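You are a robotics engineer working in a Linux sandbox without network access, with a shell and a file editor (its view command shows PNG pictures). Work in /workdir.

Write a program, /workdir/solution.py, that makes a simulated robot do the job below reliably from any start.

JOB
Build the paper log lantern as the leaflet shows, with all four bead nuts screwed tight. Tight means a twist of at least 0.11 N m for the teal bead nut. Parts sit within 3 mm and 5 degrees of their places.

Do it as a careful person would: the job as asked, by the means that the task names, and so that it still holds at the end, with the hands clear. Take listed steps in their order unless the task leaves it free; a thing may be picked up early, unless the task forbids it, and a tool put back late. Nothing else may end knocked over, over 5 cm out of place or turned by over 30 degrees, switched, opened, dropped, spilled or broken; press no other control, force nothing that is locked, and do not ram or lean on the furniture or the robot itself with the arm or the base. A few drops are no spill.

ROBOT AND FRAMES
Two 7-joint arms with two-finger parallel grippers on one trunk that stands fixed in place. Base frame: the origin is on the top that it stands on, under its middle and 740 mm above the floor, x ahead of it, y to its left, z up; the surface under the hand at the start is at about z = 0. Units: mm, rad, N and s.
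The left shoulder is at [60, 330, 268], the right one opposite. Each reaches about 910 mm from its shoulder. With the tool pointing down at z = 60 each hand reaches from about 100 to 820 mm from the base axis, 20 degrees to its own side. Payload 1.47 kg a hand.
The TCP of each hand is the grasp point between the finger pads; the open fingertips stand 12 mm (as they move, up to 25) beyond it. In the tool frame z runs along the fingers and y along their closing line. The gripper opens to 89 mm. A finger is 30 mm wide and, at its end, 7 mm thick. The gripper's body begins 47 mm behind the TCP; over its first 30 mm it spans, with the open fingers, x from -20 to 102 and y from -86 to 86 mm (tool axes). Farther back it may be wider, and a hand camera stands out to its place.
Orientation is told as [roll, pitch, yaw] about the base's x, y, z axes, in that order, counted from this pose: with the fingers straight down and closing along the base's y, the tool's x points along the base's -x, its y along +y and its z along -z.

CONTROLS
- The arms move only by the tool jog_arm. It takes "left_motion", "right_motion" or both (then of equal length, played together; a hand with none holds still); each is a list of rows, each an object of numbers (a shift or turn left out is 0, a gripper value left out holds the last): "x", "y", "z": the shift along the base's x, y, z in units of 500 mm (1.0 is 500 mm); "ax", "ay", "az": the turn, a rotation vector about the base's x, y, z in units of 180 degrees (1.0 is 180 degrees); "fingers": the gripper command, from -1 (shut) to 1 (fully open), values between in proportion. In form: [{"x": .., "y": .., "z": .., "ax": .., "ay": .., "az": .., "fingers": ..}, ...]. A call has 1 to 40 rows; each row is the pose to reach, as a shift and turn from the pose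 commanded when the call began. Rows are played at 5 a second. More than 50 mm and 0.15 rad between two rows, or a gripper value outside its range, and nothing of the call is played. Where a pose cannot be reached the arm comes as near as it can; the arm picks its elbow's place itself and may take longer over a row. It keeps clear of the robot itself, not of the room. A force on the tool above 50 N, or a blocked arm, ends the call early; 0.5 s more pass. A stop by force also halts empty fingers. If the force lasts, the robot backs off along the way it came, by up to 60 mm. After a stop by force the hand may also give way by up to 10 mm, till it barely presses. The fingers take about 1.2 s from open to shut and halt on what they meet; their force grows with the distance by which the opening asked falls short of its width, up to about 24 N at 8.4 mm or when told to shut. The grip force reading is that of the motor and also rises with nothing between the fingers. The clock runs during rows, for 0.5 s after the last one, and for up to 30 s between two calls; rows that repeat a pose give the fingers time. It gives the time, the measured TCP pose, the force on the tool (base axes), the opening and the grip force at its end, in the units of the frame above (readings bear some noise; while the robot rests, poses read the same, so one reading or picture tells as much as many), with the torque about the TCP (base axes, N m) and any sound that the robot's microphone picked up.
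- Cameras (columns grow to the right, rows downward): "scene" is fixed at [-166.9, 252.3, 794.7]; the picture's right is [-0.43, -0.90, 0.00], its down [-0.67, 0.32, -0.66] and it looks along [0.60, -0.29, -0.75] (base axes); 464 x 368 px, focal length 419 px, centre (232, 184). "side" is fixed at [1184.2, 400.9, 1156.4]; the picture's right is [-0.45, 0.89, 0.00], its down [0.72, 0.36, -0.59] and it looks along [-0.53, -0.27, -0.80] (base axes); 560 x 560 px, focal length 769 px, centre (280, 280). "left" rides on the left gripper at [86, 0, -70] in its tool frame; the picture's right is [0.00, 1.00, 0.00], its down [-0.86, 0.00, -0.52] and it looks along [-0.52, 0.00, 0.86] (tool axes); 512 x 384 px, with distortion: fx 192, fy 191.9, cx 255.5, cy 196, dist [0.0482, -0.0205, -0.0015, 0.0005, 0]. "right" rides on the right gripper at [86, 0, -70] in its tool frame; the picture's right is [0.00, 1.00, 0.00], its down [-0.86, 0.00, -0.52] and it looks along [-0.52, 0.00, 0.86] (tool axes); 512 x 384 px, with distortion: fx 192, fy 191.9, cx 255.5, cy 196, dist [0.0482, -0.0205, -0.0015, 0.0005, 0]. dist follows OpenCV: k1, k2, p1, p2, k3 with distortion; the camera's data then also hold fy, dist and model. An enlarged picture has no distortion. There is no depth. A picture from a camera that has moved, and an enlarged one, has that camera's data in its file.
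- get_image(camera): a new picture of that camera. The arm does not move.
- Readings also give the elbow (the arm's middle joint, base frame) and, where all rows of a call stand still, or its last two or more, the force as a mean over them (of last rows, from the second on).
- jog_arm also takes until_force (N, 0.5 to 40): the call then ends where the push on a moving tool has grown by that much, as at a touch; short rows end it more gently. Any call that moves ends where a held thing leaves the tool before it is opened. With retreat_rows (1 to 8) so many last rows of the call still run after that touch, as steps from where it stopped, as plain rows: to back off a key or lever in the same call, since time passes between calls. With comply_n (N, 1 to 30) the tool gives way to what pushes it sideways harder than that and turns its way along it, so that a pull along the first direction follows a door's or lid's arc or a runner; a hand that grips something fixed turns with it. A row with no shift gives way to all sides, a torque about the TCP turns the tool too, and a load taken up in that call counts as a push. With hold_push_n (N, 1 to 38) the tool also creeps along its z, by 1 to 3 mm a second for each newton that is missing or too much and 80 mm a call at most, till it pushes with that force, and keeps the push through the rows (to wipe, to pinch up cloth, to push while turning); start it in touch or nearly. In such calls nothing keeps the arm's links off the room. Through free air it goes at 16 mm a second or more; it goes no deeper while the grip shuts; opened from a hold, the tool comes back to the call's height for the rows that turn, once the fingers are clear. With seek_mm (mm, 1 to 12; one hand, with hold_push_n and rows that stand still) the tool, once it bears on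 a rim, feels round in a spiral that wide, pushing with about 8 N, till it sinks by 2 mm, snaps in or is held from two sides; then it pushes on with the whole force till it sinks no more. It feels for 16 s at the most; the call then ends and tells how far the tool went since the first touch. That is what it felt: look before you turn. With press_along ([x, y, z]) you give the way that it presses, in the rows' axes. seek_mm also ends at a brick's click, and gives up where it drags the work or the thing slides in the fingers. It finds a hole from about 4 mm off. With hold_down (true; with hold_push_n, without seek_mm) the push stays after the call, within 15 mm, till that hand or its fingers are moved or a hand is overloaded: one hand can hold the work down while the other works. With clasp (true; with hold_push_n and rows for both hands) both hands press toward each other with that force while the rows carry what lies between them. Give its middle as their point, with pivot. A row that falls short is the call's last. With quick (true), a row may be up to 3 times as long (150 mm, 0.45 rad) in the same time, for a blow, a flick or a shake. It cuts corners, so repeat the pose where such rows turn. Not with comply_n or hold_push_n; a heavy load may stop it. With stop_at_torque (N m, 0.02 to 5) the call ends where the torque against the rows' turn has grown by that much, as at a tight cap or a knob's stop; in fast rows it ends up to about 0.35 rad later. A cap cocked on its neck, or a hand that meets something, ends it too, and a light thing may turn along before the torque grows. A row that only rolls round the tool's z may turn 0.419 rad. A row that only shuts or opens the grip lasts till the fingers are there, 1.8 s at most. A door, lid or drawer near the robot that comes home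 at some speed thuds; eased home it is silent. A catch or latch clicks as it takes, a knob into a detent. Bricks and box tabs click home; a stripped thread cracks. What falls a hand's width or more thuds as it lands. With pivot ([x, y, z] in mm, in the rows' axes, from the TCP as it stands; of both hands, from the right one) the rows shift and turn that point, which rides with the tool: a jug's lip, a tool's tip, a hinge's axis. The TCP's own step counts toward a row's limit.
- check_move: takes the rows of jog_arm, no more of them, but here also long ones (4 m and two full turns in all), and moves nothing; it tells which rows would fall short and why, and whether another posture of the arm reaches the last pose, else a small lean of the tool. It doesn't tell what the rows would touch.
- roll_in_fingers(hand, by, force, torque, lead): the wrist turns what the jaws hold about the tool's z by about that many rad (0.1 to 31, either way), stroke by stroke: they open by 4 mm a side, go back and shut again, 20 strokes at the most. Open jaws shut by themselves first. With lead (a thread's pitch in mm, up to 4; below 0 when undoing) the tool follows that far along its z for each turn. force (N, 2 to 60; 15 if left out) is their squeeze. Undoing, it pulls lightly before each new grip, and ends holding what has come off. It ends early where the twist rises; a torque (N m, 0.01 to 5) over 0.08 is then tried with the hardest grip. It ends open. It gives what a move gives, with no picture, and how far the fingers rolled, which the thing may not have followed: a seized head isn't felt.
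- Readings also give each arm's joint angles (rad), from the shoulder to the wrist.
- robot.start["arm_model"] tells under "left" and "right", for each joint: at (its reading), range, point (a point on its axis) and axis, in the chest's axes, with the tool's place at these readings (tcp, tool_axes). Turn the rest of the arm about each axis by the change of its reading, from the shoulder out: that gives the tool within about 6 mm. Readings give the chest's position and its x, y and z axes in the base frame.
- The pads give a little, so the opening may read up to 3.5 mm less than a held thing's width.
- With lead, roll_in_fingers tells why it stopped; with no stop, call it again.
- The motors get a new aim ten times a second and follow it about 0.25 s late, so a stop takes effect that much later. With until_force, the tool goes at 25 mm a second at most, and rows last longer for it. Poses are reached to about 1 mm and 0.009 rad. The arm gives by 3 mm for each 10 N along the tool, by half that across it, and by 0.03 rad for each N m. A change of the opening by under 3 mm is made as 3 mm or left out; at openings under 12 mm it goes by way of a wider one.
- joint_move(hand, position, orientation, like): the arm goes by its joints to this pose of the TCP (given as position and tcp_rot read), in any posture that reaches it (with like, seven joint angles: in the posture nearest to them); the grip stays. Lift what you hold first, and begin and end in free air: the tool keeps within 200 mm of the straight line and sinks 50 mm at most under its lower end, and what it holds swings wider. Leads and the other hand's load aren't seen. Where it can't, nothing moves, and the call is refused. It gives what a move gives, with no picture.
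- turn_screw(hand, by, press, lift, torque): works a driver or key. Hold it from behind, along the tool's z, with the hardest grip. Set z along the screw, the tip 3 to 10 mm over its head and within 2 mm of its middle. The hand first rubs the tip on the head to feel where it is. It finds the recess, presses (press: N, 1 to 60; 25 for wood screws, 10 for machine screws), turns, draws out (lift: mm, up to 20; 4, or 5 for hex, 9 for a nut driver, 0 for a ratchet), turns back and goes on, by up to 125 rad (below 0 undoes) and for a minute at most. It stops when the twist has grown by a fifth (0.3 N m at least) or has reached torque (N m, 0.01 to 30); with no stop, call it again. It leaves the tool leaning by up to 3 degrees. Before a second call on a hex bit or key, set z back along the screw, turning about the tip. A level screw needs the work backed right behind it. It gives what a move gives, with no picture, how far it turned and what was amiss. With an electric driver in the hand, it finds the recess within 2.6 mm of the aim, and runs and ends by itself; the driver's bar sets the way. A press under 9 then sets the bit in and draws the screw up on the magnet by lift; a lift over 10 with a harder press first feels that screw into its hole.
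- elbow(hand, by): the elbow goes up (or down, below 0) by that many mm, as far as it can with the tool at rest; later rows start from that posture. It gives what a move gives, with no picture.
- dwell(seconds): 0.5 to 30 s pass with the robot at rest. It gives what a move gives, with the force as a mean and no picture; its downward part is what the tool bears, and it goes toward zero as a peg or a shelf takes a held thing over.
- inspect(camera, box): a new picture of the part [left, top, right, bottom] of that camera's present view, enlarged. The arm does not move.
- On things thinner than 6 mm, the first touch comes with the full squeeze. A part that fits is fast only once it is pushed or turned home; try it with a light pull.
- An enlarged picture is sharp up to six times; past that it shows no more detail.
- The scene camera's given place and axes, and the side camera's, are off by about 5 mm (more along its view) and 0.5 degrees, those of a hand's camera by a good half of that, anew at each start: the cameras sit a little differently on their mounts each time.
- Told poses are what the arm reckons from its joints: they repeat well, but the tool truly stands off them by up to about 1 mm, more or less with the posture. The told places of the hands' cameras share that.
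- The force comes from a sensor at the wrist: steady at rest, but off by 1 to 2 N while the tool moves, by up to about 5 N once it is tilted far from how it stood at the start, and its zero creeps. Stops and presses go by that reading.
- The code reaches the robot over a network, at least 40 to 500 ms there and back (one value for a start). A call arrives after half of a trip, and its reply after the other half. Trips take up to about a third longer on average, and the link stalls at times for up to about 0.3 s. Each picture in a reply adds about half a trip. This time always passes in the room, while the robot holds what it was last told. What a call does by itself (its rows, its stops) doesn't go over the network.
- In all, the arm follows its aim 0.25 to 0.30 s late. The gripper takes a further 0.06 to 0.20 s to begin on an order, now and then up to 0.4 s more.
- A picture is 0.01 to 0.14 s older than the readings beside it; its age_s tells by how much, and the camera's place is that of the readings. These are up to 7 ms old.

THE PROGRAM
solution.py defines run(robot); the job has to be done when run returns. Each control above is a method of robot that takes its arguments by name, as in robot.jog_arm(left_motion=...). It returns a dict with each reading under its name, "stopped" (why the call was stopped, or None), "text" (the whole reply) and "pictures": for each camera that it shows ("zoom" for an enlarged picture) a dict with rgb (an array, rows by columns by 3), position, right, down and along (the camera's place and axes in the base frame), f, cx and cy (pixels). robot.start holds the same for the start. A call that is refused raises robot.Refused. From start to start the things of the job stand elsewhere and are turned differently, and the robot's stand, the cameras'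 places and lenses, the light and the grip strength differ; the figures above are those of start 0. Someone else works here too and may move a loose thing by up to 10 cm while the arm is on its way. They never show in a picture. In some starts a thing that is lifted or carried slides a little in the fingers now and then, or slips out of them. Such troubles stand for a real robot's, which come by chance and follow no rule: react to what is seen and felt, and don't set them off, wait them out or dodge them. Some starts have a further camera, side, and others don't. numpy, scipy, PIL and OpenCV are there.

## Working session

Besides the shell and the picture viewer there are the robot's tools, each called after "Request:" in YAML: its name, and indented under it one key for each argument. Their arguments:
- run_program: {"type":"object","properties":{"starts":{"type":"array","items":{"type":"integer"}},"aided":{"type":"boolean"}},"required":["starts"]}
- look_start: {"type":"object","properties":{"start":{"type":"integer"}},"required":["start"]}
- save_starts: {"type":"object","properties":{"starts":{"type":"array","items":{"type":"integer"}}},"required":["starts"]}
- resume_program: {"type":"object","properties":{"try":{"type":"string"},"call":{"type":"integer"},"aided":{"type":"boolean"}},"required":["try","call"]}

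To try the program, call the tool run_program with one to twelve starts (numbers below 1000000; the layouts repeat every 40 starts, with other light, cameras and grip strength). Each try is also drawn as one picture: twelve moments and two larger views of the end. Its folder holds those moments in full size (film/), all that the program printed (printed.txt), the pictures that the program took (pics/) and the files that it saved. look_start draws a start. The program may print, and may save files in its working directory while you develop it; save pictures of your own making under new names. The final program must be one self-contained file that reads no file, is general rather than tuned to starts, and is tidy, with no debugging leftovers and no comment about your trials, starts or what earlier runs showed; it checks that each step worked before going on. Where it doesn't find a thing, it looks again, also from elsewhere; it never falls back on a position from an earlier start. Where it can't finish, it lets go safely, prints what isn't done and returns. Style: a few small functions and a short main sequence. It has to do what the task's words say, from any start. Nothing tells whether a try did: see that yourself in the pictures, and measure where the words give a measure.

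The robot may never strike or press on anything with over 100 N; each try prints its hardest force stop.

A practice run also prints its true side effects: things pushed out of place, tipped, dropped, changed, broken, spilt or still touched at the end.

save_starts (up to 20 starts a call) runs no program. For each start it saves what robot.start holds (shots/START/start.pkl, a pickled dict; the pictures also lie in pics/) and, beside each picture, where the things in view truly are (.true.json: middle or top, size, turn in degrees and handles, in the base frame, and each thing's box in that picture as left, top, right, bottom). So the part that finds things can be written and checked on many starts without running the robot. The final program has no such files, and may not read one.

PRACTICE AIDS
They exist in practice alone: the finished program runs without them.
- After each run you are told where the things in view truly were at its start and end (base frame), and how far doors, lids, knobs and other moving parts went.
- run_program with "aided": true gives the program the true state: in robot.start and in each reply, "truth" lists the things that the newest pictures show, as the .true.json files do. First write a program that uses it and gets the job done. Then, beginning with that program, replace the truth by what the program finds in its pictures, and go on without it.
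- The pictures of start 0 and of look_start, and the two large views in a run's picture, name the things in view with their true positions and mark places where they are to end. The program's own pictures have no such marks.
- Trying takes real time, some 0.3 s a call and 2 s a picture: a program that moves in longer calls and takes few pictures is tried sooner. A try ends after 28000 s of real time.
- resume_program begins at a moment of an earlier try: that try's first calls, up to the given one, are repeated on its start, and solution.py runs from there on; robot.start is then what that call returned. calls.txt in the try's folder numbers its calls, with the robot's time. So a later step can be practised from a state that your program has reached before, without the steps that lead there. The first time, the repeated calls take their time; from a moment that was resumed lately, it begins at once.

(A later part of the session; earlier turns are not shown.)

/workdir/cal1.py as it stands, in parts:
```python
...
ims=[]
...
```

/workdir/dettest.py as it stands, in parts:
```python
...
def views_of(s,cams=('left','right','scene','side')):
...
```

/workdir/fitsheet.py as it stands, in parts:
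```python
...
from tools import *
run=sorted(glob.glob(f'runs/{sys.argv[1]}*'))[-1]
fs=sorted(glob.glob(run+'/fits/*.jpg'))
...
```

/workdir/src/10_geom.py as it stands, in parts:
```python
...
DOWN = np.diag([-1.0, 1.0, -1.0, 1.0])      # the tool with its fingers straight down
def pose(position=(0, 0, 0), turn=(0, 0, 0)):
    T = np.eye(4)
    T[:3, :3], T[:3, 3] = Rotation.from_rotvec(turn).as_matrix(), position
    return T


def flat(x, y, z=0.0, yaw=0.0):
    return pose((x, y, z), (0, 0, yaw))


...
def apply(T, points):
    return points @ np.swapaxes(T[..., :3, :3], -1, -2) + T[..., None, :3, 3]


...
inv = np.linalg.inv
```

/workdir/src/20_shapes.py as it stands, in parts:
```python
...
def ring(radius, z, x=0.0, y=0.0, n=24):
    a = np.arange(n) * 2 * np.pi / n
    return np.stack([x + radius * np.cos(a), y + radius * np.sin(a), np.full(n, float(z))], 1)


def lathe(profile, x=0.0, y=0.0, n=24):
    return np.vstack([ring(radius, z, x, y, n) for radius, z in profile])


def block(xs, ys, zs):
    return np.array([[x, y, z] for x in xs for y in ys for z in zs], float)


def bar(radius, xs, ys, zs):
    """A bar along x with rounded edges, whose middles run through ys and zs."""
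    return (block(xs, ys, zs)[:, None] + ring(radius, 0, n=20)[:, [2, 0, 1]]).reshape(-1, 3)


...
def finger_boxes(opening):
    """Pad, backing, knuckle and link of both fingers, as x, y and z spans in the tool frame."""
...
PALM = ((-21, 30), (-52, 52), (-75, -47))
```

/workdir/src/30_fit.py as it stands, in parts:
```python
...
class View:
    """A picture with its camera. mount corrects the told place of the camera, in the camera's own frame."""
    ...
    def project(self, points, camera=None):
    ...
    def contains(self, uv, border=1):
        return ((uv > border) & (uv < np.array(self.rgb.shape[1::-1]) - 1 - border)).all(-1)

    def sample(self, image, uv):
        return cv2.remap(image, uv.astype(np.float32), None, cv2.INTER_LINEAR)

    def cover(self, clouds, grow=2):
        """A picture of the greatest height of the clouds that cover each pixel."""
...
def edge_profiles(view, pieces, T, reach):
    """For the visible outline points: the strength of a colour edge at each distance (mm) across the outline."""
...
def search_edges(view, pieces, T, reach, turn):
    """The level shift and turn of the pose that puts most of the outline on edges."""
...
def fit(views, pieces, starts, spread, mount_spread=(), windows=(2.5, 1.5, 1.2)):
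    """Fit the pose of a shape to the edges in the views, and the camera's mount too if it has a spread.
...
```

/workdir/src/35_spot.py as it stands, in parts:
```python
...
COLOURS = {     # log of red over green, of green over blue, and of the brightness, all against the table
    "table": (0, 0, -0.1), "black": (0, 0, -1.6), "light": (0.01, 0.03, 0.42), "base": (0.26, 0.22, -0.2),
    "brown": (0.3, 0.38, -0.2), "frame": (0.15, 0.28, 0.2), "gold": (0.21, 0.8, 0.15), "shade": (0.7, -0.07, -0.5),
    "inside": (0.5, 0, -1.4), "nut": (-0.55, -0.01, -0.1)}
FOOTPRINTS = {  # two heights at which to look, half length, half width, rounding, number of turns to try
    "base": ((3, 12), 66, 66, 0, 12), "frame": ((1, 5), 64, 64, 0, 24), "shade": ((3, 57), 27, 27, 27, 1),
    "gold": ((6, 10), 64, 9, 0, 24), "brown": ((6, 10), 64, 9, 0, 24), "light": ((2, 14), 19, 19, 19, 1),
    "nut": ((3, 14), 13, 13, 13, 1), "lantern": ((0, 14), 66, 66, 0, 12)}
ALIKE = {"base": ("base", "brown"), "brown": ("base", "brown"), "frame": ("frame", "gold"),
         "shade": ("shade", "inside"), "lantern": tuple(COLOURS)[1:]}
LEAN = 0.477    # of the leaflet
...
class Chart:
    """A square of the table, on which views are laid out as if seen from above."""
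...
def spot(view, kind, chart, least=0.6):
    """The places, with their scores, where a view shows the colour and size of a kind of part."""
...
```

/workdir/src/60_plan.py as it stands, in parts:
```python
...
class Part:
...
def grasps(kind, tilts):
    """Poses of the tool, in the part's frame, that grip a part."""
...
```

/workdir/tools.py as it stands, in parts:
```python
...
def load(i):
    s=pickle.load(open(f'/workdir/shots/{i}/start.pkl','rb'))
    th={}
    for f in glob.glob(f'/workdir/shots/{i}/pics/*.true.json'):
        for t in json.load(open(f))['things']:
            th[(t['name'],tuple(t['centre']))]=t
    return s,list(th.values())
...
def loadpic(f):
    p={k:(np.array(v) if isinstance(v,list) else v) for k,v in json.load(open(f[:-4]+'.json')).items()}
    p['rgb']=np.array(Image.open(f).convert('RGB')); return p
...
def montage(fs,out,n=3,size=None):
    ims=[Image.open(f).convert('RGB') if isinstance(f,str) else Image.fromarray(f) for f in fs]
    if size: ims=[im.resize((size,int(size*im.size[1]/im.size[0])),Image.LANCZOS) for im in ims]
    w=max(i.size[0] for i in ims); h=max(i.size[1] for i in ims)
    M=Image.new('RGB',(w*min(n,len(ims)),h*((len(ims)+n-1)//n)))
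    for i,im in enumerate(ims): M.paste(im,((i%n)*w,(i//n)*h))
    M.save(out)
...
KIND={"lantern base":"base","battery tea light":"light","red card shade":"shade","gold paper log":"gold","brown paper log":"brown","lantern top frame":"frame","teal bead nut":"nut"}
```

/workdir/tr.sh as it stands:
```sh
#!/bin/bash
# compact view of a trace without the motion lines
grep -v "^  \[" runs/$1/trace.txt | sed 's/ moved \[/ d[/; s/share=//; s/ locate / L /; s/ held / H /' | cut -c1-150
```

View /workdir/pics/m.png

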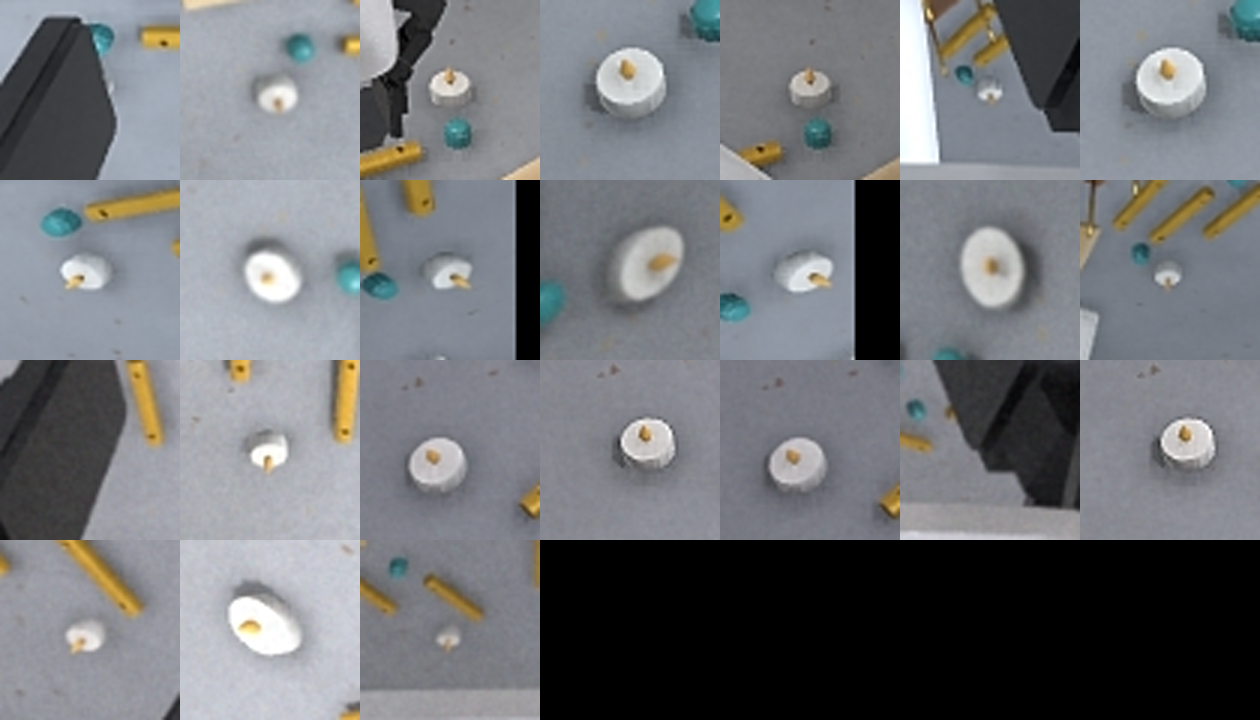

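```bash
cd /workdir && cat dettest.py | head -30; cat > lt2.py <<'EOF'
from dettest import *
import spotvar
EOF
cat > lt2.py <<'EOF'
from dettest import *
L=pickle.load(open('leaf.pkl','rb'))
cams=('left','right','scene','side')
data=[]
for i in range(0,40):
    s,th=load(i); vs=views_of(s)
    P=[t for t in th if KIND[t['name']]=='light']
    if not P: continue
    for v in vs: v.hiding.append(apply(L[i],np.vstack([block((-228,228),(-14,200),[0]),block((-228,228),(125,160),[285])])))
    data.append((i,vs,np.array(P[0]['centre'][:2]),[t['centre'][:2] for t in th if KIND[t['name']] in('frame','base')]))
for name,hs,al,br in (('old',(2,14),('light',),.42),('top',(15,16),('light',),.42),('top.33',(15,16),('light',),.33),('top+f',(15,16),('light','frame'),.36),('top+fg',(15,16),('light','frame','gold'),.36)):
    FOOTPRINTS['light']=(hs,19,19,19,1); ALIKE['light']=al; COLOURS['light']=(0.02,0.05,br)
    good=[];bad=[]
    for i,vs,P,pl in data:
        ch=Chart(apply(L[i], np.array([[0, -260, 0]]))[0], 600, 4)
        for c,v in zip(cams,vs):
            uv=v.project(lathe([(22,0),(22,16)],*P,n=12)); vis=v.contains(uv,4).all() and v.sample(v.cover(v.hiding),uv[None]).max()<-90
            sc=0
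            for T,s_ in spot(v,'light',ch,0.3):
                x,y=(inv(L[i])@T)[:2,3]
                if np.hypot(*(T[:2,3]-P))<26: sc=max(sc,s_)
                elif abs(x)<600 and -640<y<120 and s_>.6 and min([np.hypot(*(T[:2,3]-q)) for q in pl]+[999])>100: bad.append((i,c,round(x),round(y),round(float(s_),2)))
            if vis: good.append(sc)
    print(name,len(good),np.percentile(good,[2,5,10,25,50,75]).round(2),len(bad),bad[:12],flush=True)
EOF
time python lt2.py
```

```text
from tools import *; from dbg import *
import time,sys
g=src('10','20','30','35','40','45'); globals().update(g)
def views_of(s,cams=('left','right','scene','side')):
    balls=[MAST_BALLS]; hands={}
    for n in('left','right'):
        ch=Chain(s['arm_model'][n],np.array(s['chest position'])); q=np.array([s[n+'_joint angles']])
        balls+=[arm_balls(ch,q)[0],post(ch.shoulder*(1,1,0)+(0,0,20),ch.shoulder,58)]
        hands[n]=ch.tool(q)[0]
    out=[]
    octa=np.vstack([ring(1,0,n=8),ring(.7,.7,n=6),ring(.7,-.7,n=6),[(0,0,1),(0,0,-1)]])*1.1
    for c in cams:
        v=View(s['pictures'][c]); b=list(balls)
        for n in hands:
            if n==c: v.hiding+=[apply(hands[n],block(*sp)) for sp in finger_boxes(88.7)+[PALM]]
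            else: b.append(carried(hands[n],hand_balls(88.7)))
        for x in np.vstack(b):
            if (x[:3]-v.camera[:3,3])@v.camera[:3,2]>x[3]*1.3: v.hiding.append(x[:3]+octa*x[3])
        out.append(v)
    return out
if __name__=='__main__':
    L={}
    for i in range(40):
        s,th=load(i); t0=time.time()
        r=[spot_leaflet(views_of(s,c),Chart((350,0),700,8)) for c in (('left','right','scene','side'),('left','right','scene'),('left','right'))]
        L[i]=r[0][0]
        print(i,[(T[:2,3].round().tolist(),round(np.degrees(yaw_of(T))),round(sc,1)) for T,sc in r],round(time.time()-t0,1))
    pickle.dump(L,open('leaf.pkl','wb'))
old 135 [0.   0.   0.37 0.47 0.57 0.66] 2 [(5, 'side', 458, -623, 0.63), (37, 'left', 124, -224, 0.63)]
top 135 [0.65 0.7  0.74 0.77 0.8  0.83] 0 []
top.33 135 [0.7  0.74 0.75 0.79 0.81 0.84] 10 [(1, 'scene', -220, -632, 0.81), (5, 'left', -587, -39, 0.63), (5, 'side', 589, -472, 0.62), (6, 'side', -556, 72, 0.71), (11, 'scene', 332, -412, 0.7), (17, 'right', -360, -636, 0.74), (17, 'scene', 588, 88, 0.66), (33, 'left', -597, -25, 0.74), (35, 'right', -316, -636, 0.63), (37, 'left', 8, -296, 0.7)]
top+f 135 [0.72 0.79 0.83 0.87 0.91 0.94] 5 [(5, 'side', 589, -472, 0.61), (11, 'scene', 332, -412, 0.63), (17, 'scene', 588, 100, 0.65), (33, 'left', -597, -20, 0.72), (35, 'right', -324, -632, 0.75)]
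top+fg 135 [0.72 0.8  0.84 0.88 0.92 0.94] 163 [(0, 'left', -212, -300, 0.61), (0, 'left', -88, -336, 0.61), (0, 'scene', -92, -340, 0.6), (1, 'scene', -404, -344, 0.75), (1, 'scene', -212, -352, 0.75), (1, 'scene', -204, -256, 0.7), (1, 'scene', -160, -212, 0.66), (1, 'scene', -308, -404, 0.64), (1, 'scene', -268, -316, 0.64), (1, 'side', -172, -204, 0.6), (2, 'scene', -11, -430, 0.65), (2, 'scene', -153, -260, 0.62)]
real	2m13.137s
user	2m12.874s
sys	0m0.285s
```

```bash
cd /workdir && sed -i 's/"light": ((2, 14), 19, 19, 19, 1)/"light": ((15, 16), 19, 19, 19, 1)/; s/"light": (0.01, 0.03, 0.42)/"light": (0.02, 0.05, 0.4)/; s/         "shade": ("shade", "inside"), "lantern"/         "shade": ("shade", "inside"), "light": ("light", "frame"), "lantern"/' src/35_spot.py && ./tr.sh 021_start3 | head -120
```

```text
  #1 L base 0.69 at [453.3  26.8  -0. ] yaw=-0.2 d[ 3.26  2.82 -0.  ] [-0.   0.  -0.2]
  #2 L base 0.76 at [449.5  30.6  -0. ] yaw=-0.2 d[-3.75  3.8  -0.  ] [-0. -0. -0.]
  #3 L base 0.72 at [450.4  25.1  -0. ] yaw=-0.3 d[ 0.89 -5.57 -0.  ] [-0.   0.  -0.1]
calibration left base 0.8564814814814815 [ 0.48 -1.58 -3.87] [-0.12  0.17  0.09]
  #4 L base 0.82 at [454.   27.8  -0. ] yaw=-0.3 d[ 3.31 -0.12 -0.  ] [-0.  -0.  -0.1]
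  #5 L base 0.86 at [447.9  26.6  -0. ] yaw=-0.3 d[-6.11 -1.25 -0.  ] [-0. -0. -0.]
  #6 L base 0.88 at [452.6  30.5   0. ] yaw=-0.2 d[4.69 3.94 0.  ] [0.  0.  0.1]
calibration right base 0.8634259259259259 [ 1.23 -1.96 -1.6 ] [ 0.14 -0.05 -0.06]
FETCH light right [322.   4.] 1
TROUBLE the tea light is gone from its place
FETCH light left [326.   8.] 1
  #7 L light 1.00 at [324.8   7.9  -0. ] yaw=0.0 d[ 1.84 -3.06 -0.  ] [-0. -0.  0.]
  #8 L base 0.90 at [450.8  28.    0. ] yaw=-0.2 d[-0.04  3.06  0.  ] [ 0.   0.  -0.2]
  #9 H light 0.91 at [451.   25.7 124.3] yaw=-75.2 d[-0.56 -0.11 -0.03] [-0.3 -0.2 -0. ]
   seat light 2.98
  #10 L base 0.90 at [450.8  27.9   0. ] yaw=-0.2 d[-0.03 -0.15  0.  ] [ 0.  0. -0.]
  #11 H light 0.90 at [451.3  28.6 124.8] yaw=-75.1 d[ 0.06  0.37 -0.1 ] [-0.2 -0.1 -0. ]
   seat light 2.38
  #12 L base 0.90 at [450.6  28.    0. ] yaw=-0.2 d[-0.16  0.08  0.  ] [0. 0. 0.]
  #13 H light 0.95 at [450.8  28.  124.8] yaw=-75.2 d[-0.25 -0.01 -0.28] [-0.3 -0.1 -0. ]
   seat light 3.8
  #14 L base 0.81 at [450.8  28.    0. ] yaw=-0.2 d[0.2  0.09 0.  ] [ 0.  0. -0.]
  #15 H light 0.94 at [451.6  28.3 125. ] yaw=-75.2 d[-0.08  0.37  0.09] [-0.2 -0.1 -0. ]
   seat light 3.69
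  #16 L base 0.86 at [450.6  28.    0. ] yaw=-0.2 d[-0.19 -0.07  0.  ] [0. 0. 0.]
  #17 H light 0.94 at [449.6  27.3 125.1] yaw=-75.2 d[ 0.19 -0.44  0.15] [-0.3 -0.1  0. ]
   seat light 5.04
  #18 L base 0.87 at [450.7  27.9   0. ] yaw=-0.2 d[ 0.07 -0.03  0.  ] [ 0.  0. -0.]
  #19 H light 0.94 at [451.   26.4 124.7] yaw=-75.2 d[-0.18  0.13  0.05] [-0.3 -0.  -0. ]
   seat light -0.01
  #20 H light 0.90 at [450.4  26.5  15.9] yaw=-75.2 d[ 2.77 -0.02  1.86] [ 0.  -0.1  0. ]
  #21 L base 0.95 at [450.8  27.6  -0. ] yaw=-0.2 d[ 0.12 -0.32 -0.  ] [-0. -0.  0.]
   grain 2.1252718559248427
  #22 L light 0.61 at [450.6  27.8  14. ] yaw=-0.2 d[-0.18  0.16 -0.  ] [0. 0. 0.]
   CONFIRM light 0.61 0.2
FETCH shade left [224. -79.] 1
  #23 L shade 1.00 at [224.  -77.4   0. ] yaw=0.0 d[0.02 1.58 0.  ] [-0. -0.  0.]
  #24 L base 0.93 at [450.8  28.   -0. ] yaw=-0.2 d[-0.02  0.35 -0.  ] [-0.  0. -0.]
  #25 H shade 0.85 at [450.2  27.7 125.1] yaw=-75.1 d[-0.4   0.67  0.4 ] [0.  0.4 0. ]
   seat shade 0.91
  #26 H shade 0.95 at [450.8  27.6  14.8] yaw=-75.1 d[ 0.3  -0.48 -0.1 ] [0.1 0.1 0. ]
  #27 L base 0.95 at [450.6  27.6  -0. ] yaw=-0.2 d[-0.13 -0.33 -0.  ] [-0.  -0.   0.1]
  #28 L shade 0.98 at [450.8  27.3  14. ] yaw=-0.2 d[ 0.16 -0.33 -0.  ] [-0. -0.  0.]
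   CONFIRM shade 0.98 0.4
FETCH gold left [606.  32.] 1
  #29 L gold 1.00 at [605.2  39.9  -0. ] yaw=129.5 d[-0.44  1.29 -0.  ] [0. 0. 2.]
  #30 L base 0.84 at [450.7  27.8  -0. ] yaw=-0.2 d[ 0.05  0.16 -0.  ] [-0. -0. -0.]
  #31 H gold 0.97 at [452.   27.7 126.5] yaw=179.7 d[-1.03 -0.3   2.17] [ 0.6  0.5 -0.1]
   seat gold -0.93
  #32 H gold 0.76 at [452.2  75.4  75.1] yaw=-179.9 d[-0.78 -0.47  1.04] [-0.9  0.5  0.4]
  #33 L base 0.75 at [450.7  28.2  -0. ] yaw=-0.1 d[ 0.02  0.35 -0.  ] [-0.  -0.   0.1]
  #34 L gold 0.58 at [451.2  75.4  14. ] yaw=-0.6 d[ 0.37  0.21 -0.  ] [ 0.  -0.  -0.4]
   CONFIRM gold 0.58 0.4
FETCH gold left [714. 215.] 1
  #35 L gold 1.00 at [710.9 216.6   0. ] yaw=0.5 d[-3.09  1.63  0.  ] [-0.   0.   0.5]
  #36 L base 0.80 at [450.8  28.1  -0. ] yaw=-0.2 d[ 0.08 -0.11 -0.  ] [-0. -0. -0.]
  #37 H gold 0.99 at [452.3  28.5 126.8] yaw=-0.2 d[1.41 0.08 1.61] [-0.5 -0.7 -0.1]
   seat gold -0.3
  #38 H gold 0.76 at [450.3 -18.8  74.9] yaw=0.1 d[-0.18  0.19  0.16] [-0.3 -0.   0.2]
  #39 L base 0.70 at [450.7  27.8  -0. ] yaw=-0.3 d[-0.13 -0.29 -0.  ] [-0.   0.  -0.2]
  #40 L gold 0.61 at [449.2 -19.5  14. ] yaw=-0.2 d[-1.21 -0.25 -0.  ] [-0.  -0.   0.1]
   CONFIRM gold 0.61 1.2
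FETCH brown left [ 194. -187.] 1
  #41 L brown 0.97 at [ 194.4 -186.9   -0. ] yaw=165.9 d[-0.39 -0.18 -0.  ] [0.  0.  0.9]
  #42 L base 0.73 at [450.2  27.8  -0. ] yaw=-0.3 d[-0.48  0.06 -0.  ] [-0. -0.  0.]
  #43 H brown 0.97 at [450.6  30.  127.3] yaw=-90.7 d[-1.94 -0.55  2.39] [ 0.1  1.1 -0.2]
   seat brown 22.17
  #44 L base 0.72 at [450.4  27.8   0. ] yaw=-0.3 d[ 0.16 -0.02  0.  ] [-0. -0.  0.]
  #45 H brown 0.93 at [451.3  28.6 126.3] yaw=-89.9 d[-1.03  0.46  0.6 ] [0.5 0.4 0.2]
   seat brown 24.25
  #46 L base 0.75 at [450.4  27.8   0. ] yaw=-0.2 d[-0.    0.01  0.  ] [-0. -0.  0.]
  #47 H brown 0.96 at [450.4  27.9 125.5] yaw=-90.5 d[-0.    0.23  0.71] [ 0.4  0.2 -0.1]
   seat brown 23.54
  #48 L base 0.77 at [450.4  28.   -0. ] yaw=-0.3 d[ 0.03  0.2  -0.  ] [-0. -0. -0.]
  #49 H brown 0.97 at [450.7  28.4 125.1] yaw=-90.5 d[-0.56 -0.14  0.09] [ 0.3  0.3 -0. ]
   seat brown 24.84
  #50 L base 0.77 at [450.4  27.9   0. ] yaw=-0.3 d[ 0.03 -0.13  0.  ] [-0. -0. -0.]
  #51 H brown 0.94 at [451.   27.9 125.4] yaw=-90.3 d[ 0.28 -0.02  0.04] [-0.   0.2  0.1]
   seat brown 25.05
  #52 L base 0.76 at [450.3  27.8   0. ] yaw=-0.3 d[-0.14 -0.13  0.  ] [-0.  -0.   0.1]
  #53 H brown 0.94 at [450.6  28.1 125.4] yaw=-90.2 d[0.17 0.41 0.47] [ 0.   0.3 -0. ]
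   seat brown -0.49
  #54 H brown 0.72 at [402.3  28.7  74.1] yaw=-89.9 d[ 0.9  -0.08 -0.45] [-0.9  0.3  0.2]
  #55 L base 0.69 at [450.   27.8  -0. ] yaw=-0.2 d[-0.26  0.08 -0.  ] [0.  0.  0.1]
  #56 L brown 0.74 at [402.9  27.6  30. ] yaw=90.0 d[-0.34  0.16  0.  ] [-0.   0.   0.2]
   CONFIRM brown 0.74 0.4
FETCH brown left [506. 180.] 1
  #57 L brown 0.99 at [509.9 174.6  -0. ] yaw=158.0 d[ 2.2  0.3 -0. ] [0.  0.  0.5]
  #58 L base 0.89 at [450.2  27.5   0. ] yaw=0.0 d[ 0.17 -0.37  0.  ] [ 0.  -0.   0.2]
  #59 H brown 0.94 at [450.5  26.2 128. ] yaw=89.8 d[-1.82 -0.94  2.99] [-0.6  1.5 -0. ]
   seat brown 15.54
  #60 L base 0.86 at [449.7  28.7   0. ] yaw=0.5 d[-0.5   1.23  0.  ] [ 0.  -0.   0.5]
  #61 H brown 0.95 at [449.2  25.9 126.5] yaw=89.9 d[-1.03  0.95  0.66] [-0.4  0.4  0. ]
   seat brown 16.8
  #62 L base 0.88 at [449.9  30.   -0. ] yaw=1.4 d[ 0.23  1.28 -0.  ] [-0.   0.   0.8]
  #63 H brown 0.94 at [450.6  28.9 125.2] yaw=90.5 d[ 0.22 -0.14 -0.43] [-0.2 -0.1 -0. ]
   seat brown 24.17
  #64 L base 0.89 at [450.  30.   0.] yaw=1.4 d[ 0.05 -0.02  0.  ] [0.  0.  0.1]
  #65 H brown 0.94 at [450.   31.4 124.1] yaw=91.5 d[ 0.68 -0.5  -0.34] [-0.  -0.3 -0.1]
   seat brown 18.73
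  #66 L base 0.88 at [449.7  30.2   0. ] yaw=1.4 d[-0.26  0.26  0.  ] [ 0. -0. -0.]
  #67 H brown 0.93 at [449.4  29.9 126.5] yaw=91.5 d[-0.14 -0.39  0.37] [-0.2  0.2  0.1]
   seat brown 0.18
  #68 H brown 0.77 at [496.7  32.4  73.9] yaw=91.5 d[ 2.11  0.74 -1.3 ] [ 1.6 -0.7  0. ]
  #69 L base 0.82 at [450.   30.7  -0. ] yaw=1.8 d[ 0.29  0.45 -0.  ] [-0.  -0.   0.4]
  #70 L brown 0.65 at [496.9  32.2  30. ] yaw=91.9 d[0.03 0.06 0.  ] [ 0.  -0.   0.1]
   CONFIRM brown 0.65 0.1
FETCH gold right [ 634. -112.] 1
  #71 L gold 1.00 at [ 636.6 -111.8   -0. ] yaw=148.6 d[ 0.48  0.03 -0.  ] [ 0.   0.  -1.4]
  #72 L base 0.74 at [450.1  30.5   0. ] yaw=1.6 d[ 0.13 -0.21  0.  ] [-0.  -0.  -0.2]
  #73 H gold 0.97 at [450.9  31.  126.2] yaw=-178.4 d[-1.36 -0.33  1.48] [ 0.6  0.9 -0.2]
   seat gold -0.63
  #74 H gold 0.69 at [448.4  77.6  73.9] yaw=-178.2 d[ 0.66  0.17 -0.47] [ 1.  -0.4  0.3]
  #75 L base 0.66 at [449.8  30.4   0. ] yaw=1.9 d[-0.35 -0.11  0.  ] [-0.   0.   0.4]
  #76 L gold 0.65 at [449.1  77.1  46. ] yaw=1.6 d[ 0.88 -0.25 -0.  ] [ 0.  -0.  -0.3]
   CONFIRM gold 0.65 0.9
FETCH gold right [771.  74.] 7
  #77 L gold 0.98 at [770.6  73.7   0. ] yaw=33.4 d[-0.49 -0.02  0.  ] [-0.  -0.   3.4]
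FETCH gold right [-32. 176.] 1
TROUBLE there is no clear way for the arm
```

```bash
cd /workdir && grep -B2 -A2 "seat " runs/021_start3/trace.txt | grep -E "until_force|seat" | sed 's/jog_arm //; s/The call was stopped//' | cut -c1-330 | head -50
```

```text
  [184.0] l 8 rows to [ 0.   0.  -8.5] f=None {'until_force': 3} -> stopped in row 7 (left hand): the force on the tool changed by as much as was asked; the commanded pose now lies on the row's line, as far along as the tool got p=[450.7, 27.5, 47.5] r=[-0.002, 0.0, 1.829] F=[-0.2, 0.5, -0.3] M=[-0.04, 0.01, 0.0] w=38.0/24.6 
   seat light 2.98
  [192.2] l 8 rows to [ 0.   0.  -8.5] f=None {'until_force': 3} -> stopped in row 8 (left hand): the force on the tool changed by as much as was asked; the commanded pose now lies on the row's line, as far along as the tool got p=[450.6, 27.7, 47.0] r=[-0.002, 0.0, 1.829] F=[0.1, 0.3, 0.2] M=[-0.01, 0.07, 0.0] w=38.0/24.6 
   seat light 2.38
  [200.0] l 8 rows to [ 0.   0.  -8.5] f=None {'until_force': 3} -> stopped in row 6 (left hand): the force on the tool changed by as much as was asked; the commanded pose now lies on the row's line, as far along as the tool got p=[451.9, 27.5, 48.7] r=[-0.002, 0.0, 1.829] F=[-0.2, 0.3, -0.1] M=[-0.03, 0.01, 0.01] w=38.0/24.3 
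   seat light 3.8
  [208.1] l 8 rows to [ 0.   0.  -8.5] f=None {'until_force': 3} -> stopped in row 6 (left hand): the force on the tool changed by as much as was asked; the commanded pose now lies on the row's line, as far along as the tool got p=[449.4, 26.8, 48.5] r=[-0.002, 0.0, 1.829] F=[0.3, 0.7, 0.3] M=[-0.01, 0.01, 0.0] w=38.0/24.2 
   seat light 3.69
  [215.9] l 8 rows to [ 0.   0.  -8.5] f=None {'until_force': 3} -> stopped in row 6 (left hand): the force on the tool changed by as much as was asked; the commanded pose now lies on the row's line, as far along as the tool got p=[451.5, 25.3, 49.7] r=[-0.002, 0.0, 1.829] F=[0.2, -0.1, 0.3] M=[0.0, 0.01, 0.0] w=38.0/24.5 
   seat light 5.04
  [224.2] l 8 rows to [ 0.   0.  -8.5] f=None {'until_force': 3} ->  p=[449.5, 28.3, 44.6] r=[-0.004, 0.002, 1.829] F=[-0.5, 0.8, 2.7] M=[-0.06, 0.02, 0.0] w=38.0/23.8 
   seat light -0.01
  [258.3] l 33 rows to [  0.    0.  -39.5] f=None {'until_force': 3} -> stopped in row 33 (left hand): the force on the tool changed by as much as was asked; the commanded pose now lies on the row's line, as far along as the tool got p=[450.7, 27.5, 64.3] r=[0.0, 0.0, 1.831] F=[0.2, -0.2, 0.4] M=[-0.01, 0.01, 0.01] w=54.0/10.7 
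   seat shade 0.91
  [289.2] l 21 rows to [  0.    0.  -24.5] f=None {'until_force': 3} ->  p=[450.6, 74.3, 98.4] r=[-0.016, -0.009, 3.138] F=[0.0, -0.2, -0.3] M=[0.03, 0.01, 0.0] w=18.1/22.1 
   seat gold -0.93
  [320.0] l 21 rows to [  0.    0.  -24.5] f=None {'until_force': 3} ->  p=[449.4, -19.3, 99.6] r=[-0.009, -0.012, -3.142] F=[0.4, -0.1, -0.5] M=[0.02, 0.03, 0.0] w=18.1/26.2 
   seat gold -0.3
  [347.4] l 21 rows to [  0.    0.  -24.5] f=None {'until_force': 3} -> stopped in row 4 (left hand): the force on the tool changed by as much as was asked; the commanded pose now lies on the row's line, as far along as the tool got p=[403.6, 26.8, 121.3] r=[0.0, -0.017, -1.574] F=[-0.1, 0.3, 0.0] M=[-0.05, -0.02, -0.01] w=18.1/
   seat brown 22.17
  [353.6] l 21 rows to [  0.    0.  -24.5] f=None {'until_force': 3} -> stopped in row 3 (left hand): the force on the tool changed by as much as was asked; the commanded pose now lies on the row's line, as far along as the tool got p=[404.2, 25.5, 122.8] r=[-0.012, -0.026, -1.567] F=[-0.2, 0.0, 0.7] M=[0.03, 0.03, 0.02] w=18.1/
   seat brown 24.25
  [359.6] l 21 rows to [  0.    0.  -24.5] f=None {'until_force': 3} -> stopped in row 3 (left hand): the force on the tool changed by as much as was asked; the commanded pose now lies on the row's line, as far along as the tool got p=[404.3, 27.0, 121.4] r=[-0.018, -0.033, -1.576] F=[-0.2, 0.6, 0.5] M=[0.01, 0.01, 0.02] w=18.1/
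   seat brown 23.54
  [365.5] l 21 rows to [  0.    0.  -24.5] f=None {'until_force': 3} -> stopped in row 3 (left hand): the force on the tool changed by as much as was asked; the commanded pose now lies on the row's line, as far along as the tool got p=[402.8, 24.1, 122.6] r=[-0.023, -0.031, -1.575] F=[-0.3, 0.3, 0.1] M=[-0.03, -0.02, 0.02] w=18.
   seat brown 24.84
  [371.5] l 21 rows to [  0.    0.  -24.5] f=None {'until_force': 3} -> stopped in row 3 (left hand): the force on the tool changed by as much as was asked; the commanded pose now lies on the row's line, as far along as the tool got p=[405.1, 24.7, 122.8] r=[-0.022, -0.042, -1.573] F=[-0.4, 0.1, 0.8] M=[0.06, 0.02, 0.03] w=18.1/
   seat brown 25.05
  [381.1] l 21 rows to [  0.    0.  -24.5] f=None {'until_force': 3} ->  p=[402.3, 27.6, 96.8] r=[-0.014, -0.045, -1.572] F=[0.2, 0.0, -0.3] M=[-0.02, 0.0, 0.01] w=18.1/25.5 
   seat brown -0.49
  [409.0] l 21 rows to [  0.    0.  -24.5] f=None {'until_force': 3} -> stopped in row 8 (left hand): the force on the tool changed by as much as was asked; the commanded pose now lies on the row's line, as far along as the tool got p=[496.8, 29.5, 114.1] r=[0.01, -0.032, 1.569] F=[0.9, 0.1, -0.4] M=[-0.01, 0.02, 0.03] w=18.1/26
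   seat brown 15.54
  [416.3] l 21 rows to [  0.    0.  -24.5] f=None {'until_force': 3} -> stopped in row 8 (left hand): the force on the tool changed by as much as was asked; the commanded pose now lies on the row's line, as far along as the tool got p=[496.5, 30.4, 114.7] r=[0.014, -0.03, 1.58] F=[0.0, -1.5, 0.1] M=[-0.07, 0.0, 0.0] w=18.1/24.9 
   seat brown 16.8
  [422.6] l 21 rows to [  0.    0.  -24.5] f=None {'until_force': 3} -> stopped in row 4 (left hand): the force on the tool changed by as much as was asked; the commanded pose now lies on the row's line, as far along as the tool got p=[499.0, 33.7, 122.5] r=[0.023, -0.031, 1.599] F=[-0.4, 0.6, 1.2] M=[-0.09, -0.04, -0.01] w=18.1
   seat brown 24.17
  [429.4] l 21 rows to [  0.    0.  -24.5] f=None {'until_force': 3} -> stopped in row 7 (left hand): the force on the tool changed by as much as was asked; the commanded pose now lies on the row's line, as far along as the tool got p=[495.9, 31.4, 117.4] r=[0.019, -0.026, 1.599] F=[0.9, -0.8, -1.2] M=[0.01, -0.05, 0.0] w=18.1/2
   seat brown 18.73
  [439.0] l 21 rows to [  0.    0.  -24.5] f=None {'until_force': 3} ->  p=[497.0, 31.5, 98.5] r=[0.026, -0.038, 1.597] F=[0.1, 0.1, 0.1] M=[-0.02, 0.0, 0.0] w=18.1/25.4 
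   seat brown 0.18
  [476.3] r 21 rows to [  0.    0.  -24.5] f=None {'until_force': 3} ->  p=[448.0, 77.2, 99.4] r=[-0.011, -0.012, -3.111] F=[0.5, 0.0, 0.6] M=[0.06, 0.0, 0.0] w=18.1/25.1 
   seat gold -0.63
```

```bash
cd /workdir && cat fitsheet.py; sed -i 's#runs/{sys.argv\[1\]}\*#runs/{sys.argv[1]}*#' fitsheet.py; python fitsheet.py 021_start3 '[43,45,47,53,59,61]' 3 420
```

```text
import sys,glob
from tools import *
run=sorted(glob.glob(f'runs/{sys.argv[1]}*'))[-1]
fs=sorted(glob.glob(run+'/fits/*.jpg'))
sel=[f for f in fs if int(f.split('/')[-1][:3]) in eval(sys.argv[2])]
ims=[]
size=int(sys.argv[4]) if len(sys.argv)>4 else 520
for f in sel:
    im=cv2.imread(f)[...,::-1]; k=size/max(im.shape[:2]); im=cv2.resize(im,None,fx=k,fy=k,interpolation=cv2.INTER_AREA).copy()
    cv2.putText(im,f.split('/')[-1][:-4],(3,14),0,.5,(255,255,0),1); ims.append(im)
montage(ims,'pics/m.png',int(sys.argv[3]) if len(sys.argv)>3 else 3)
```

View /workdir/pics/m.png

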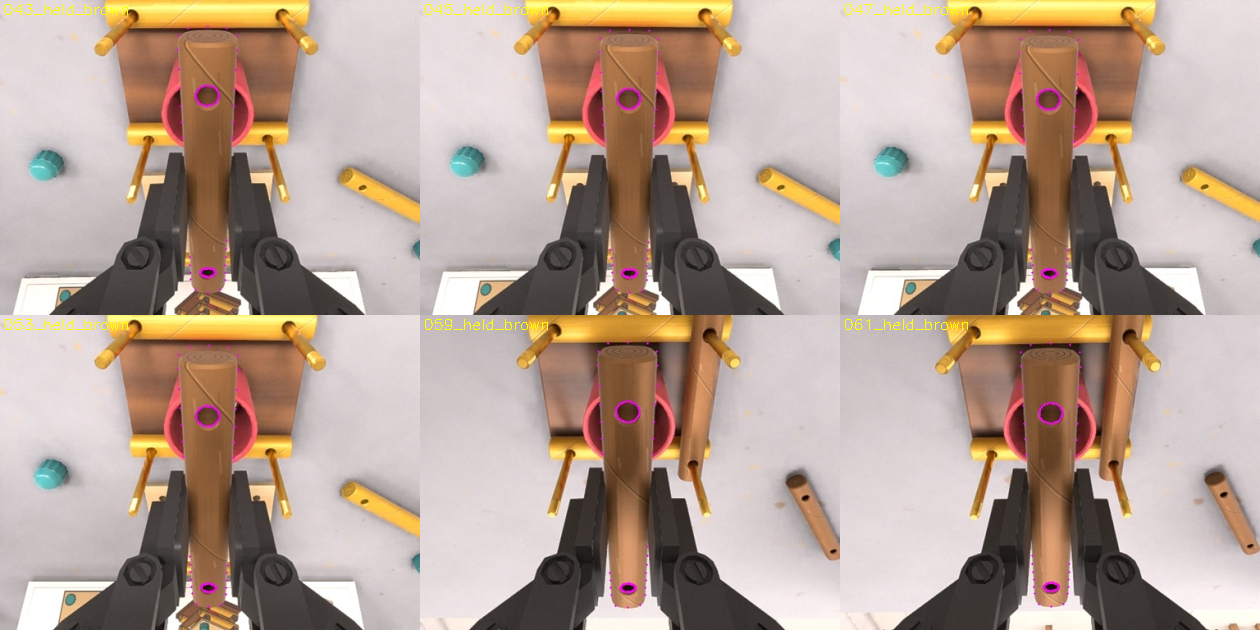

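```bash
cd /workdir && cat > heldset.py <<'EOF'
from tools import *; from dbg import *
import re,os
g=src(); globals().update(g)
def fits_of(run):
    """list of (number, tag, kind, View with mount, arm name, tool pose, fitted T)"""
    tr=open(f'runs/{run}/trace.txt').read()
    mounts={}
    for m in re.finditer(r'calibration (\w+) \w+ \S+ \[(.*?)\] \[(.*?)\]',tr):
        mounts[m[1]]=pose(np.array(m[2].split(),float),np.radians(np.array(m[3].split(),float)))
    cit={}
    st=int(run.split('start')[1])
    s=pickle.load(open(f'shots/{st}/start.pkl','rb'))
    for n in('left','right'):
        tool=pose(s[n+'_position'],Rotation.from_euler('xyz',s[n+'_tcp_rot']).as_rotvec())@DOWN
        cit[n]=inv(tool)@View(s['pictures'][n]).told
    zs=sorted(glob.glob(f'runs/{run}/pics/*zoom*.png')); zi=[(f,cv2.imread(f)) for f in zs]
    out=[]; hand=None
    for line in tr.split('\n'):
        m=re.match(r'  \[[\d.]+\] ([lr]) .* p=\[(.*?)\] r=\[(.*?)\]',line)
        if m: hand={'l':'left','r':'right'}[m[1]]; tool=pose(eval(m[2]),Rotation.from_euler('xyz',eval(m[3])).as_rotvec())@DOWN
        m=re.match(r'  #(\d+) (\w+) (\w+) share=(\S+) at \[(.*?)\] yaw=(\S+)',line)
        if m:
            im=cv2.imread(glob.glob(f'runs/{run}/fits/{int(m[1]):03d}_*')[0])
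            c=[(np.abs(im.astype(int)-z).mean(),f) for f,z in zi if z.shape==im.shape]
            p=loadpic(min(c)[1]); v=View(p,mounts.get(hand,np.eye(4)))
            t=v.told@inv(cit[hand])
            out.append(dict(n=int(m[1]),tag=m[2],kind=m[3],view=v,hand=hand,tool=t,T=flat(*np.array(m[5].split(),float),np.radians(float(m[6]))),share=float(m[4])))
    return out
if __name__=='__main__':
    for run in sys.argv[1:]:
        F=fits_of(run)
        for f in F: f['view']=f['view'].__dict__
        pickle.dump(F,open(f'fits_{run}.pkl','wb')); print(len(F))
def loadfits(run):
    F=pickle.load(open(f'fits_{run}.pkl','rb'))
    for f in F:
        v=View.__new__(View); v.__dict__=f['view']; f['view']=v
    return F
EOF
time python heldset.py 021_start3 021_start12
cat > h1.py <<'EOF'
from heldset import *
F=loadfits('021_start3'); ims=[]
for f in F:
    if f['n'] in (31,43,73):
        v=f['view']; v.hiding=[apply(f['tool'],block(*s)) for s in finger_boxes(18)+[PALM]]
        T=f['tool']@inv(grasps('gold',(0.,))[0]); print(v.rgb.shape)
        im=cv2.resize(v.rgb,None,fx=2,fy=2,interpolation=cv2.INTER_CUBIC)
        for u in edge_profiles(v,Part('gold',T).pieces,T,1.)[2]: cv2.circle(im,tuple(int(x) for x in ((u+.5)*2-.5).round()),1,(0,0,255),-1)
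        w=im.shape[1]; ims.append(im[:,w//2-200:w//2+200])
montage(ims,'pics/m.png',3)
EOF
python h1.py
```

```text
77
111
(384, 512, 3)
(384, 512, 3)
(384, 512, 3)
real	1m22.994s
user	0m51.940s
sys	0m30.929s
```

View /workdir/pics/m.png

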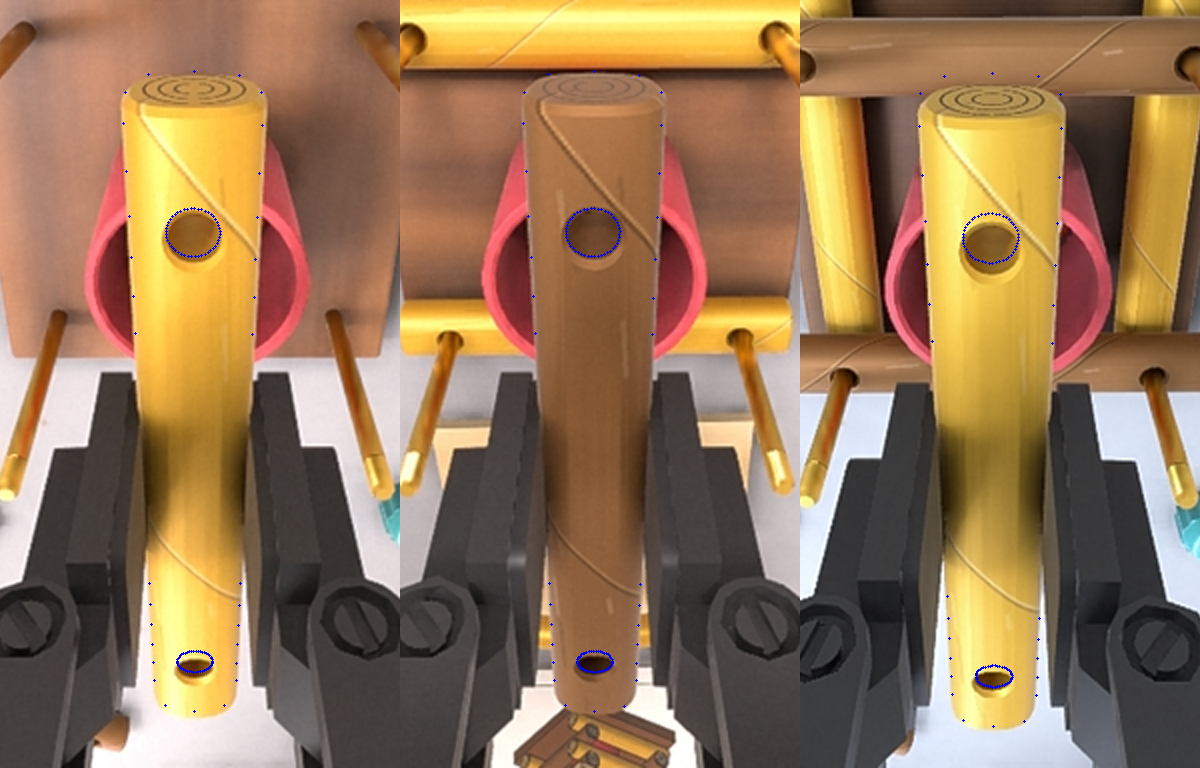

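```bash
cd /workdir && cat > h2.py <<'EOF'
from heldset import *
F=[]
for run in('021_start3','021_start12'):
    A=loadfits(run)
    for k,f in enumerate(A):
        if f['tag']=='held' and f['kind'] in('gold','brown') and A[k-2]['kind']==f['kind'] and A[k-2]['tag']=='locate': F.append(f)
print(len(F))
G=inv(grasps('gold',(0.,))[0])
def model(hw,r,z,L=64,cr=6.1):
    f=hw-cr
    body=np.vstack([bar(cr,(-L+1.2,L-1.2),(-f,f),(cr,16-cr)),bar(cr-1.2,(-L,L),(-f,f),(cr,16-cr))])
    return [body]+[ring(r,z,x) for x in(-47,47)]
for args in [(8.7,3.5,15),(8.7,3.9,16),(9,3.9,16),(9,4.1,16),(9,4.0,15.8),(9,3.75,16)]:
    P=model(*args); R=[]
    for f in F:
        v=f['view']; v.hiding=[apply(f['tool'],block(*s)) for s in finger_boxes(18)+[PALM]]
        T0=f['tool']@G; st=search_edges(v,P,T0,4.,0)
        T,sh=fit([v],P,[st],(5,2,2,.03,.06,.03)); d=inv(T0)@T
        T2,sh2=fit([v],P,[st],(5,2,.2,.005,.003,.03)); d2=inv(T0)@T2
        R.append([*d[:3,3],*np.degrees(Rotation.from_matrix(d[:3,:3]).as_rotvec()),sh,d2[0,3],d2[1,3],d2[2,3],sh2])
    R=np.array(R); print(args,'\n  ',R.mean(0).round(2),'\n  ',R.std(0).round(2))
print(R[:,7].round(1),[f['hand'][0] for f in F])
EOF
python h2.py
```

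```text
13
(8.7, 3.5, 15) 
   [ 0.47 -0.58  1.32 -0.37 -0.84 -0.14  0.92 -0.71 -0.47  0.06  0.89] 
   [0.88 0.42 0.73 0.36 0.3  0.07 0.05 0.81 0.39 0.13 0.06]
(8.7, 3.9, 16) 
   [-0.99 -0.45 -0.65  0.06  0.67 -0.1   0.79 -0.35 -0.51  0.    0.74] 
   [0.97 0.45 0.57 0.35 0.39 0.1  0.05 0.74 0.45 0.07 0.08]
(9, 3.9, 16) 
   [-1.17 -0.64 -0.91 -0.36  0.76 -0.03  0.81 -0.35 -0.6  -0.03  0.75] 
   [0.87 0.54 0.36 0.46 0.34 0.07 0.05 0.73 0.5  0.06 0.07]
(9, 4.1, 16) 
   [-1.01 -0.68 -0.47 -0.17  0.48 -0.07  0.7  -0.53 -0.64 -0.01  0.64] 
   [0.9  0.5  0.37 0.59 0.42 0.09 0.05 0.72 0.49 0.09 0.08]
(9, 4.0, 15.8) 
   [-1.08 -0.63 -0.65 -0.13  0.57 -0.06  0.7  -0.5  -0.62 -0.02  0.67] 
   [0.86 0.51 0.33 0.6  0.35 0.09 0.07 0.73 0.51 0.06 0.04]
(9, 3.75, 16) 
   [-0.9  -0.63 -0.8  -0.46  0.45 -0.04  0.82 -0.25 -0.56 -0.05  0.8 ] 
   [0.88 0.51 0.49 0.47 0.31 0.07 0.05 0.76 0.49 0.07 0.06]
[-0.2  0.1  0.4  0.  -1.   0.4 -0.3  0.   1.1  0.2 -0.6 -1.6 -1.7] ['l', 'l', 'l', 'l', 'r', 'l', 'l', 'l', 'l', 'l', 'r', 'r', 'r']
```

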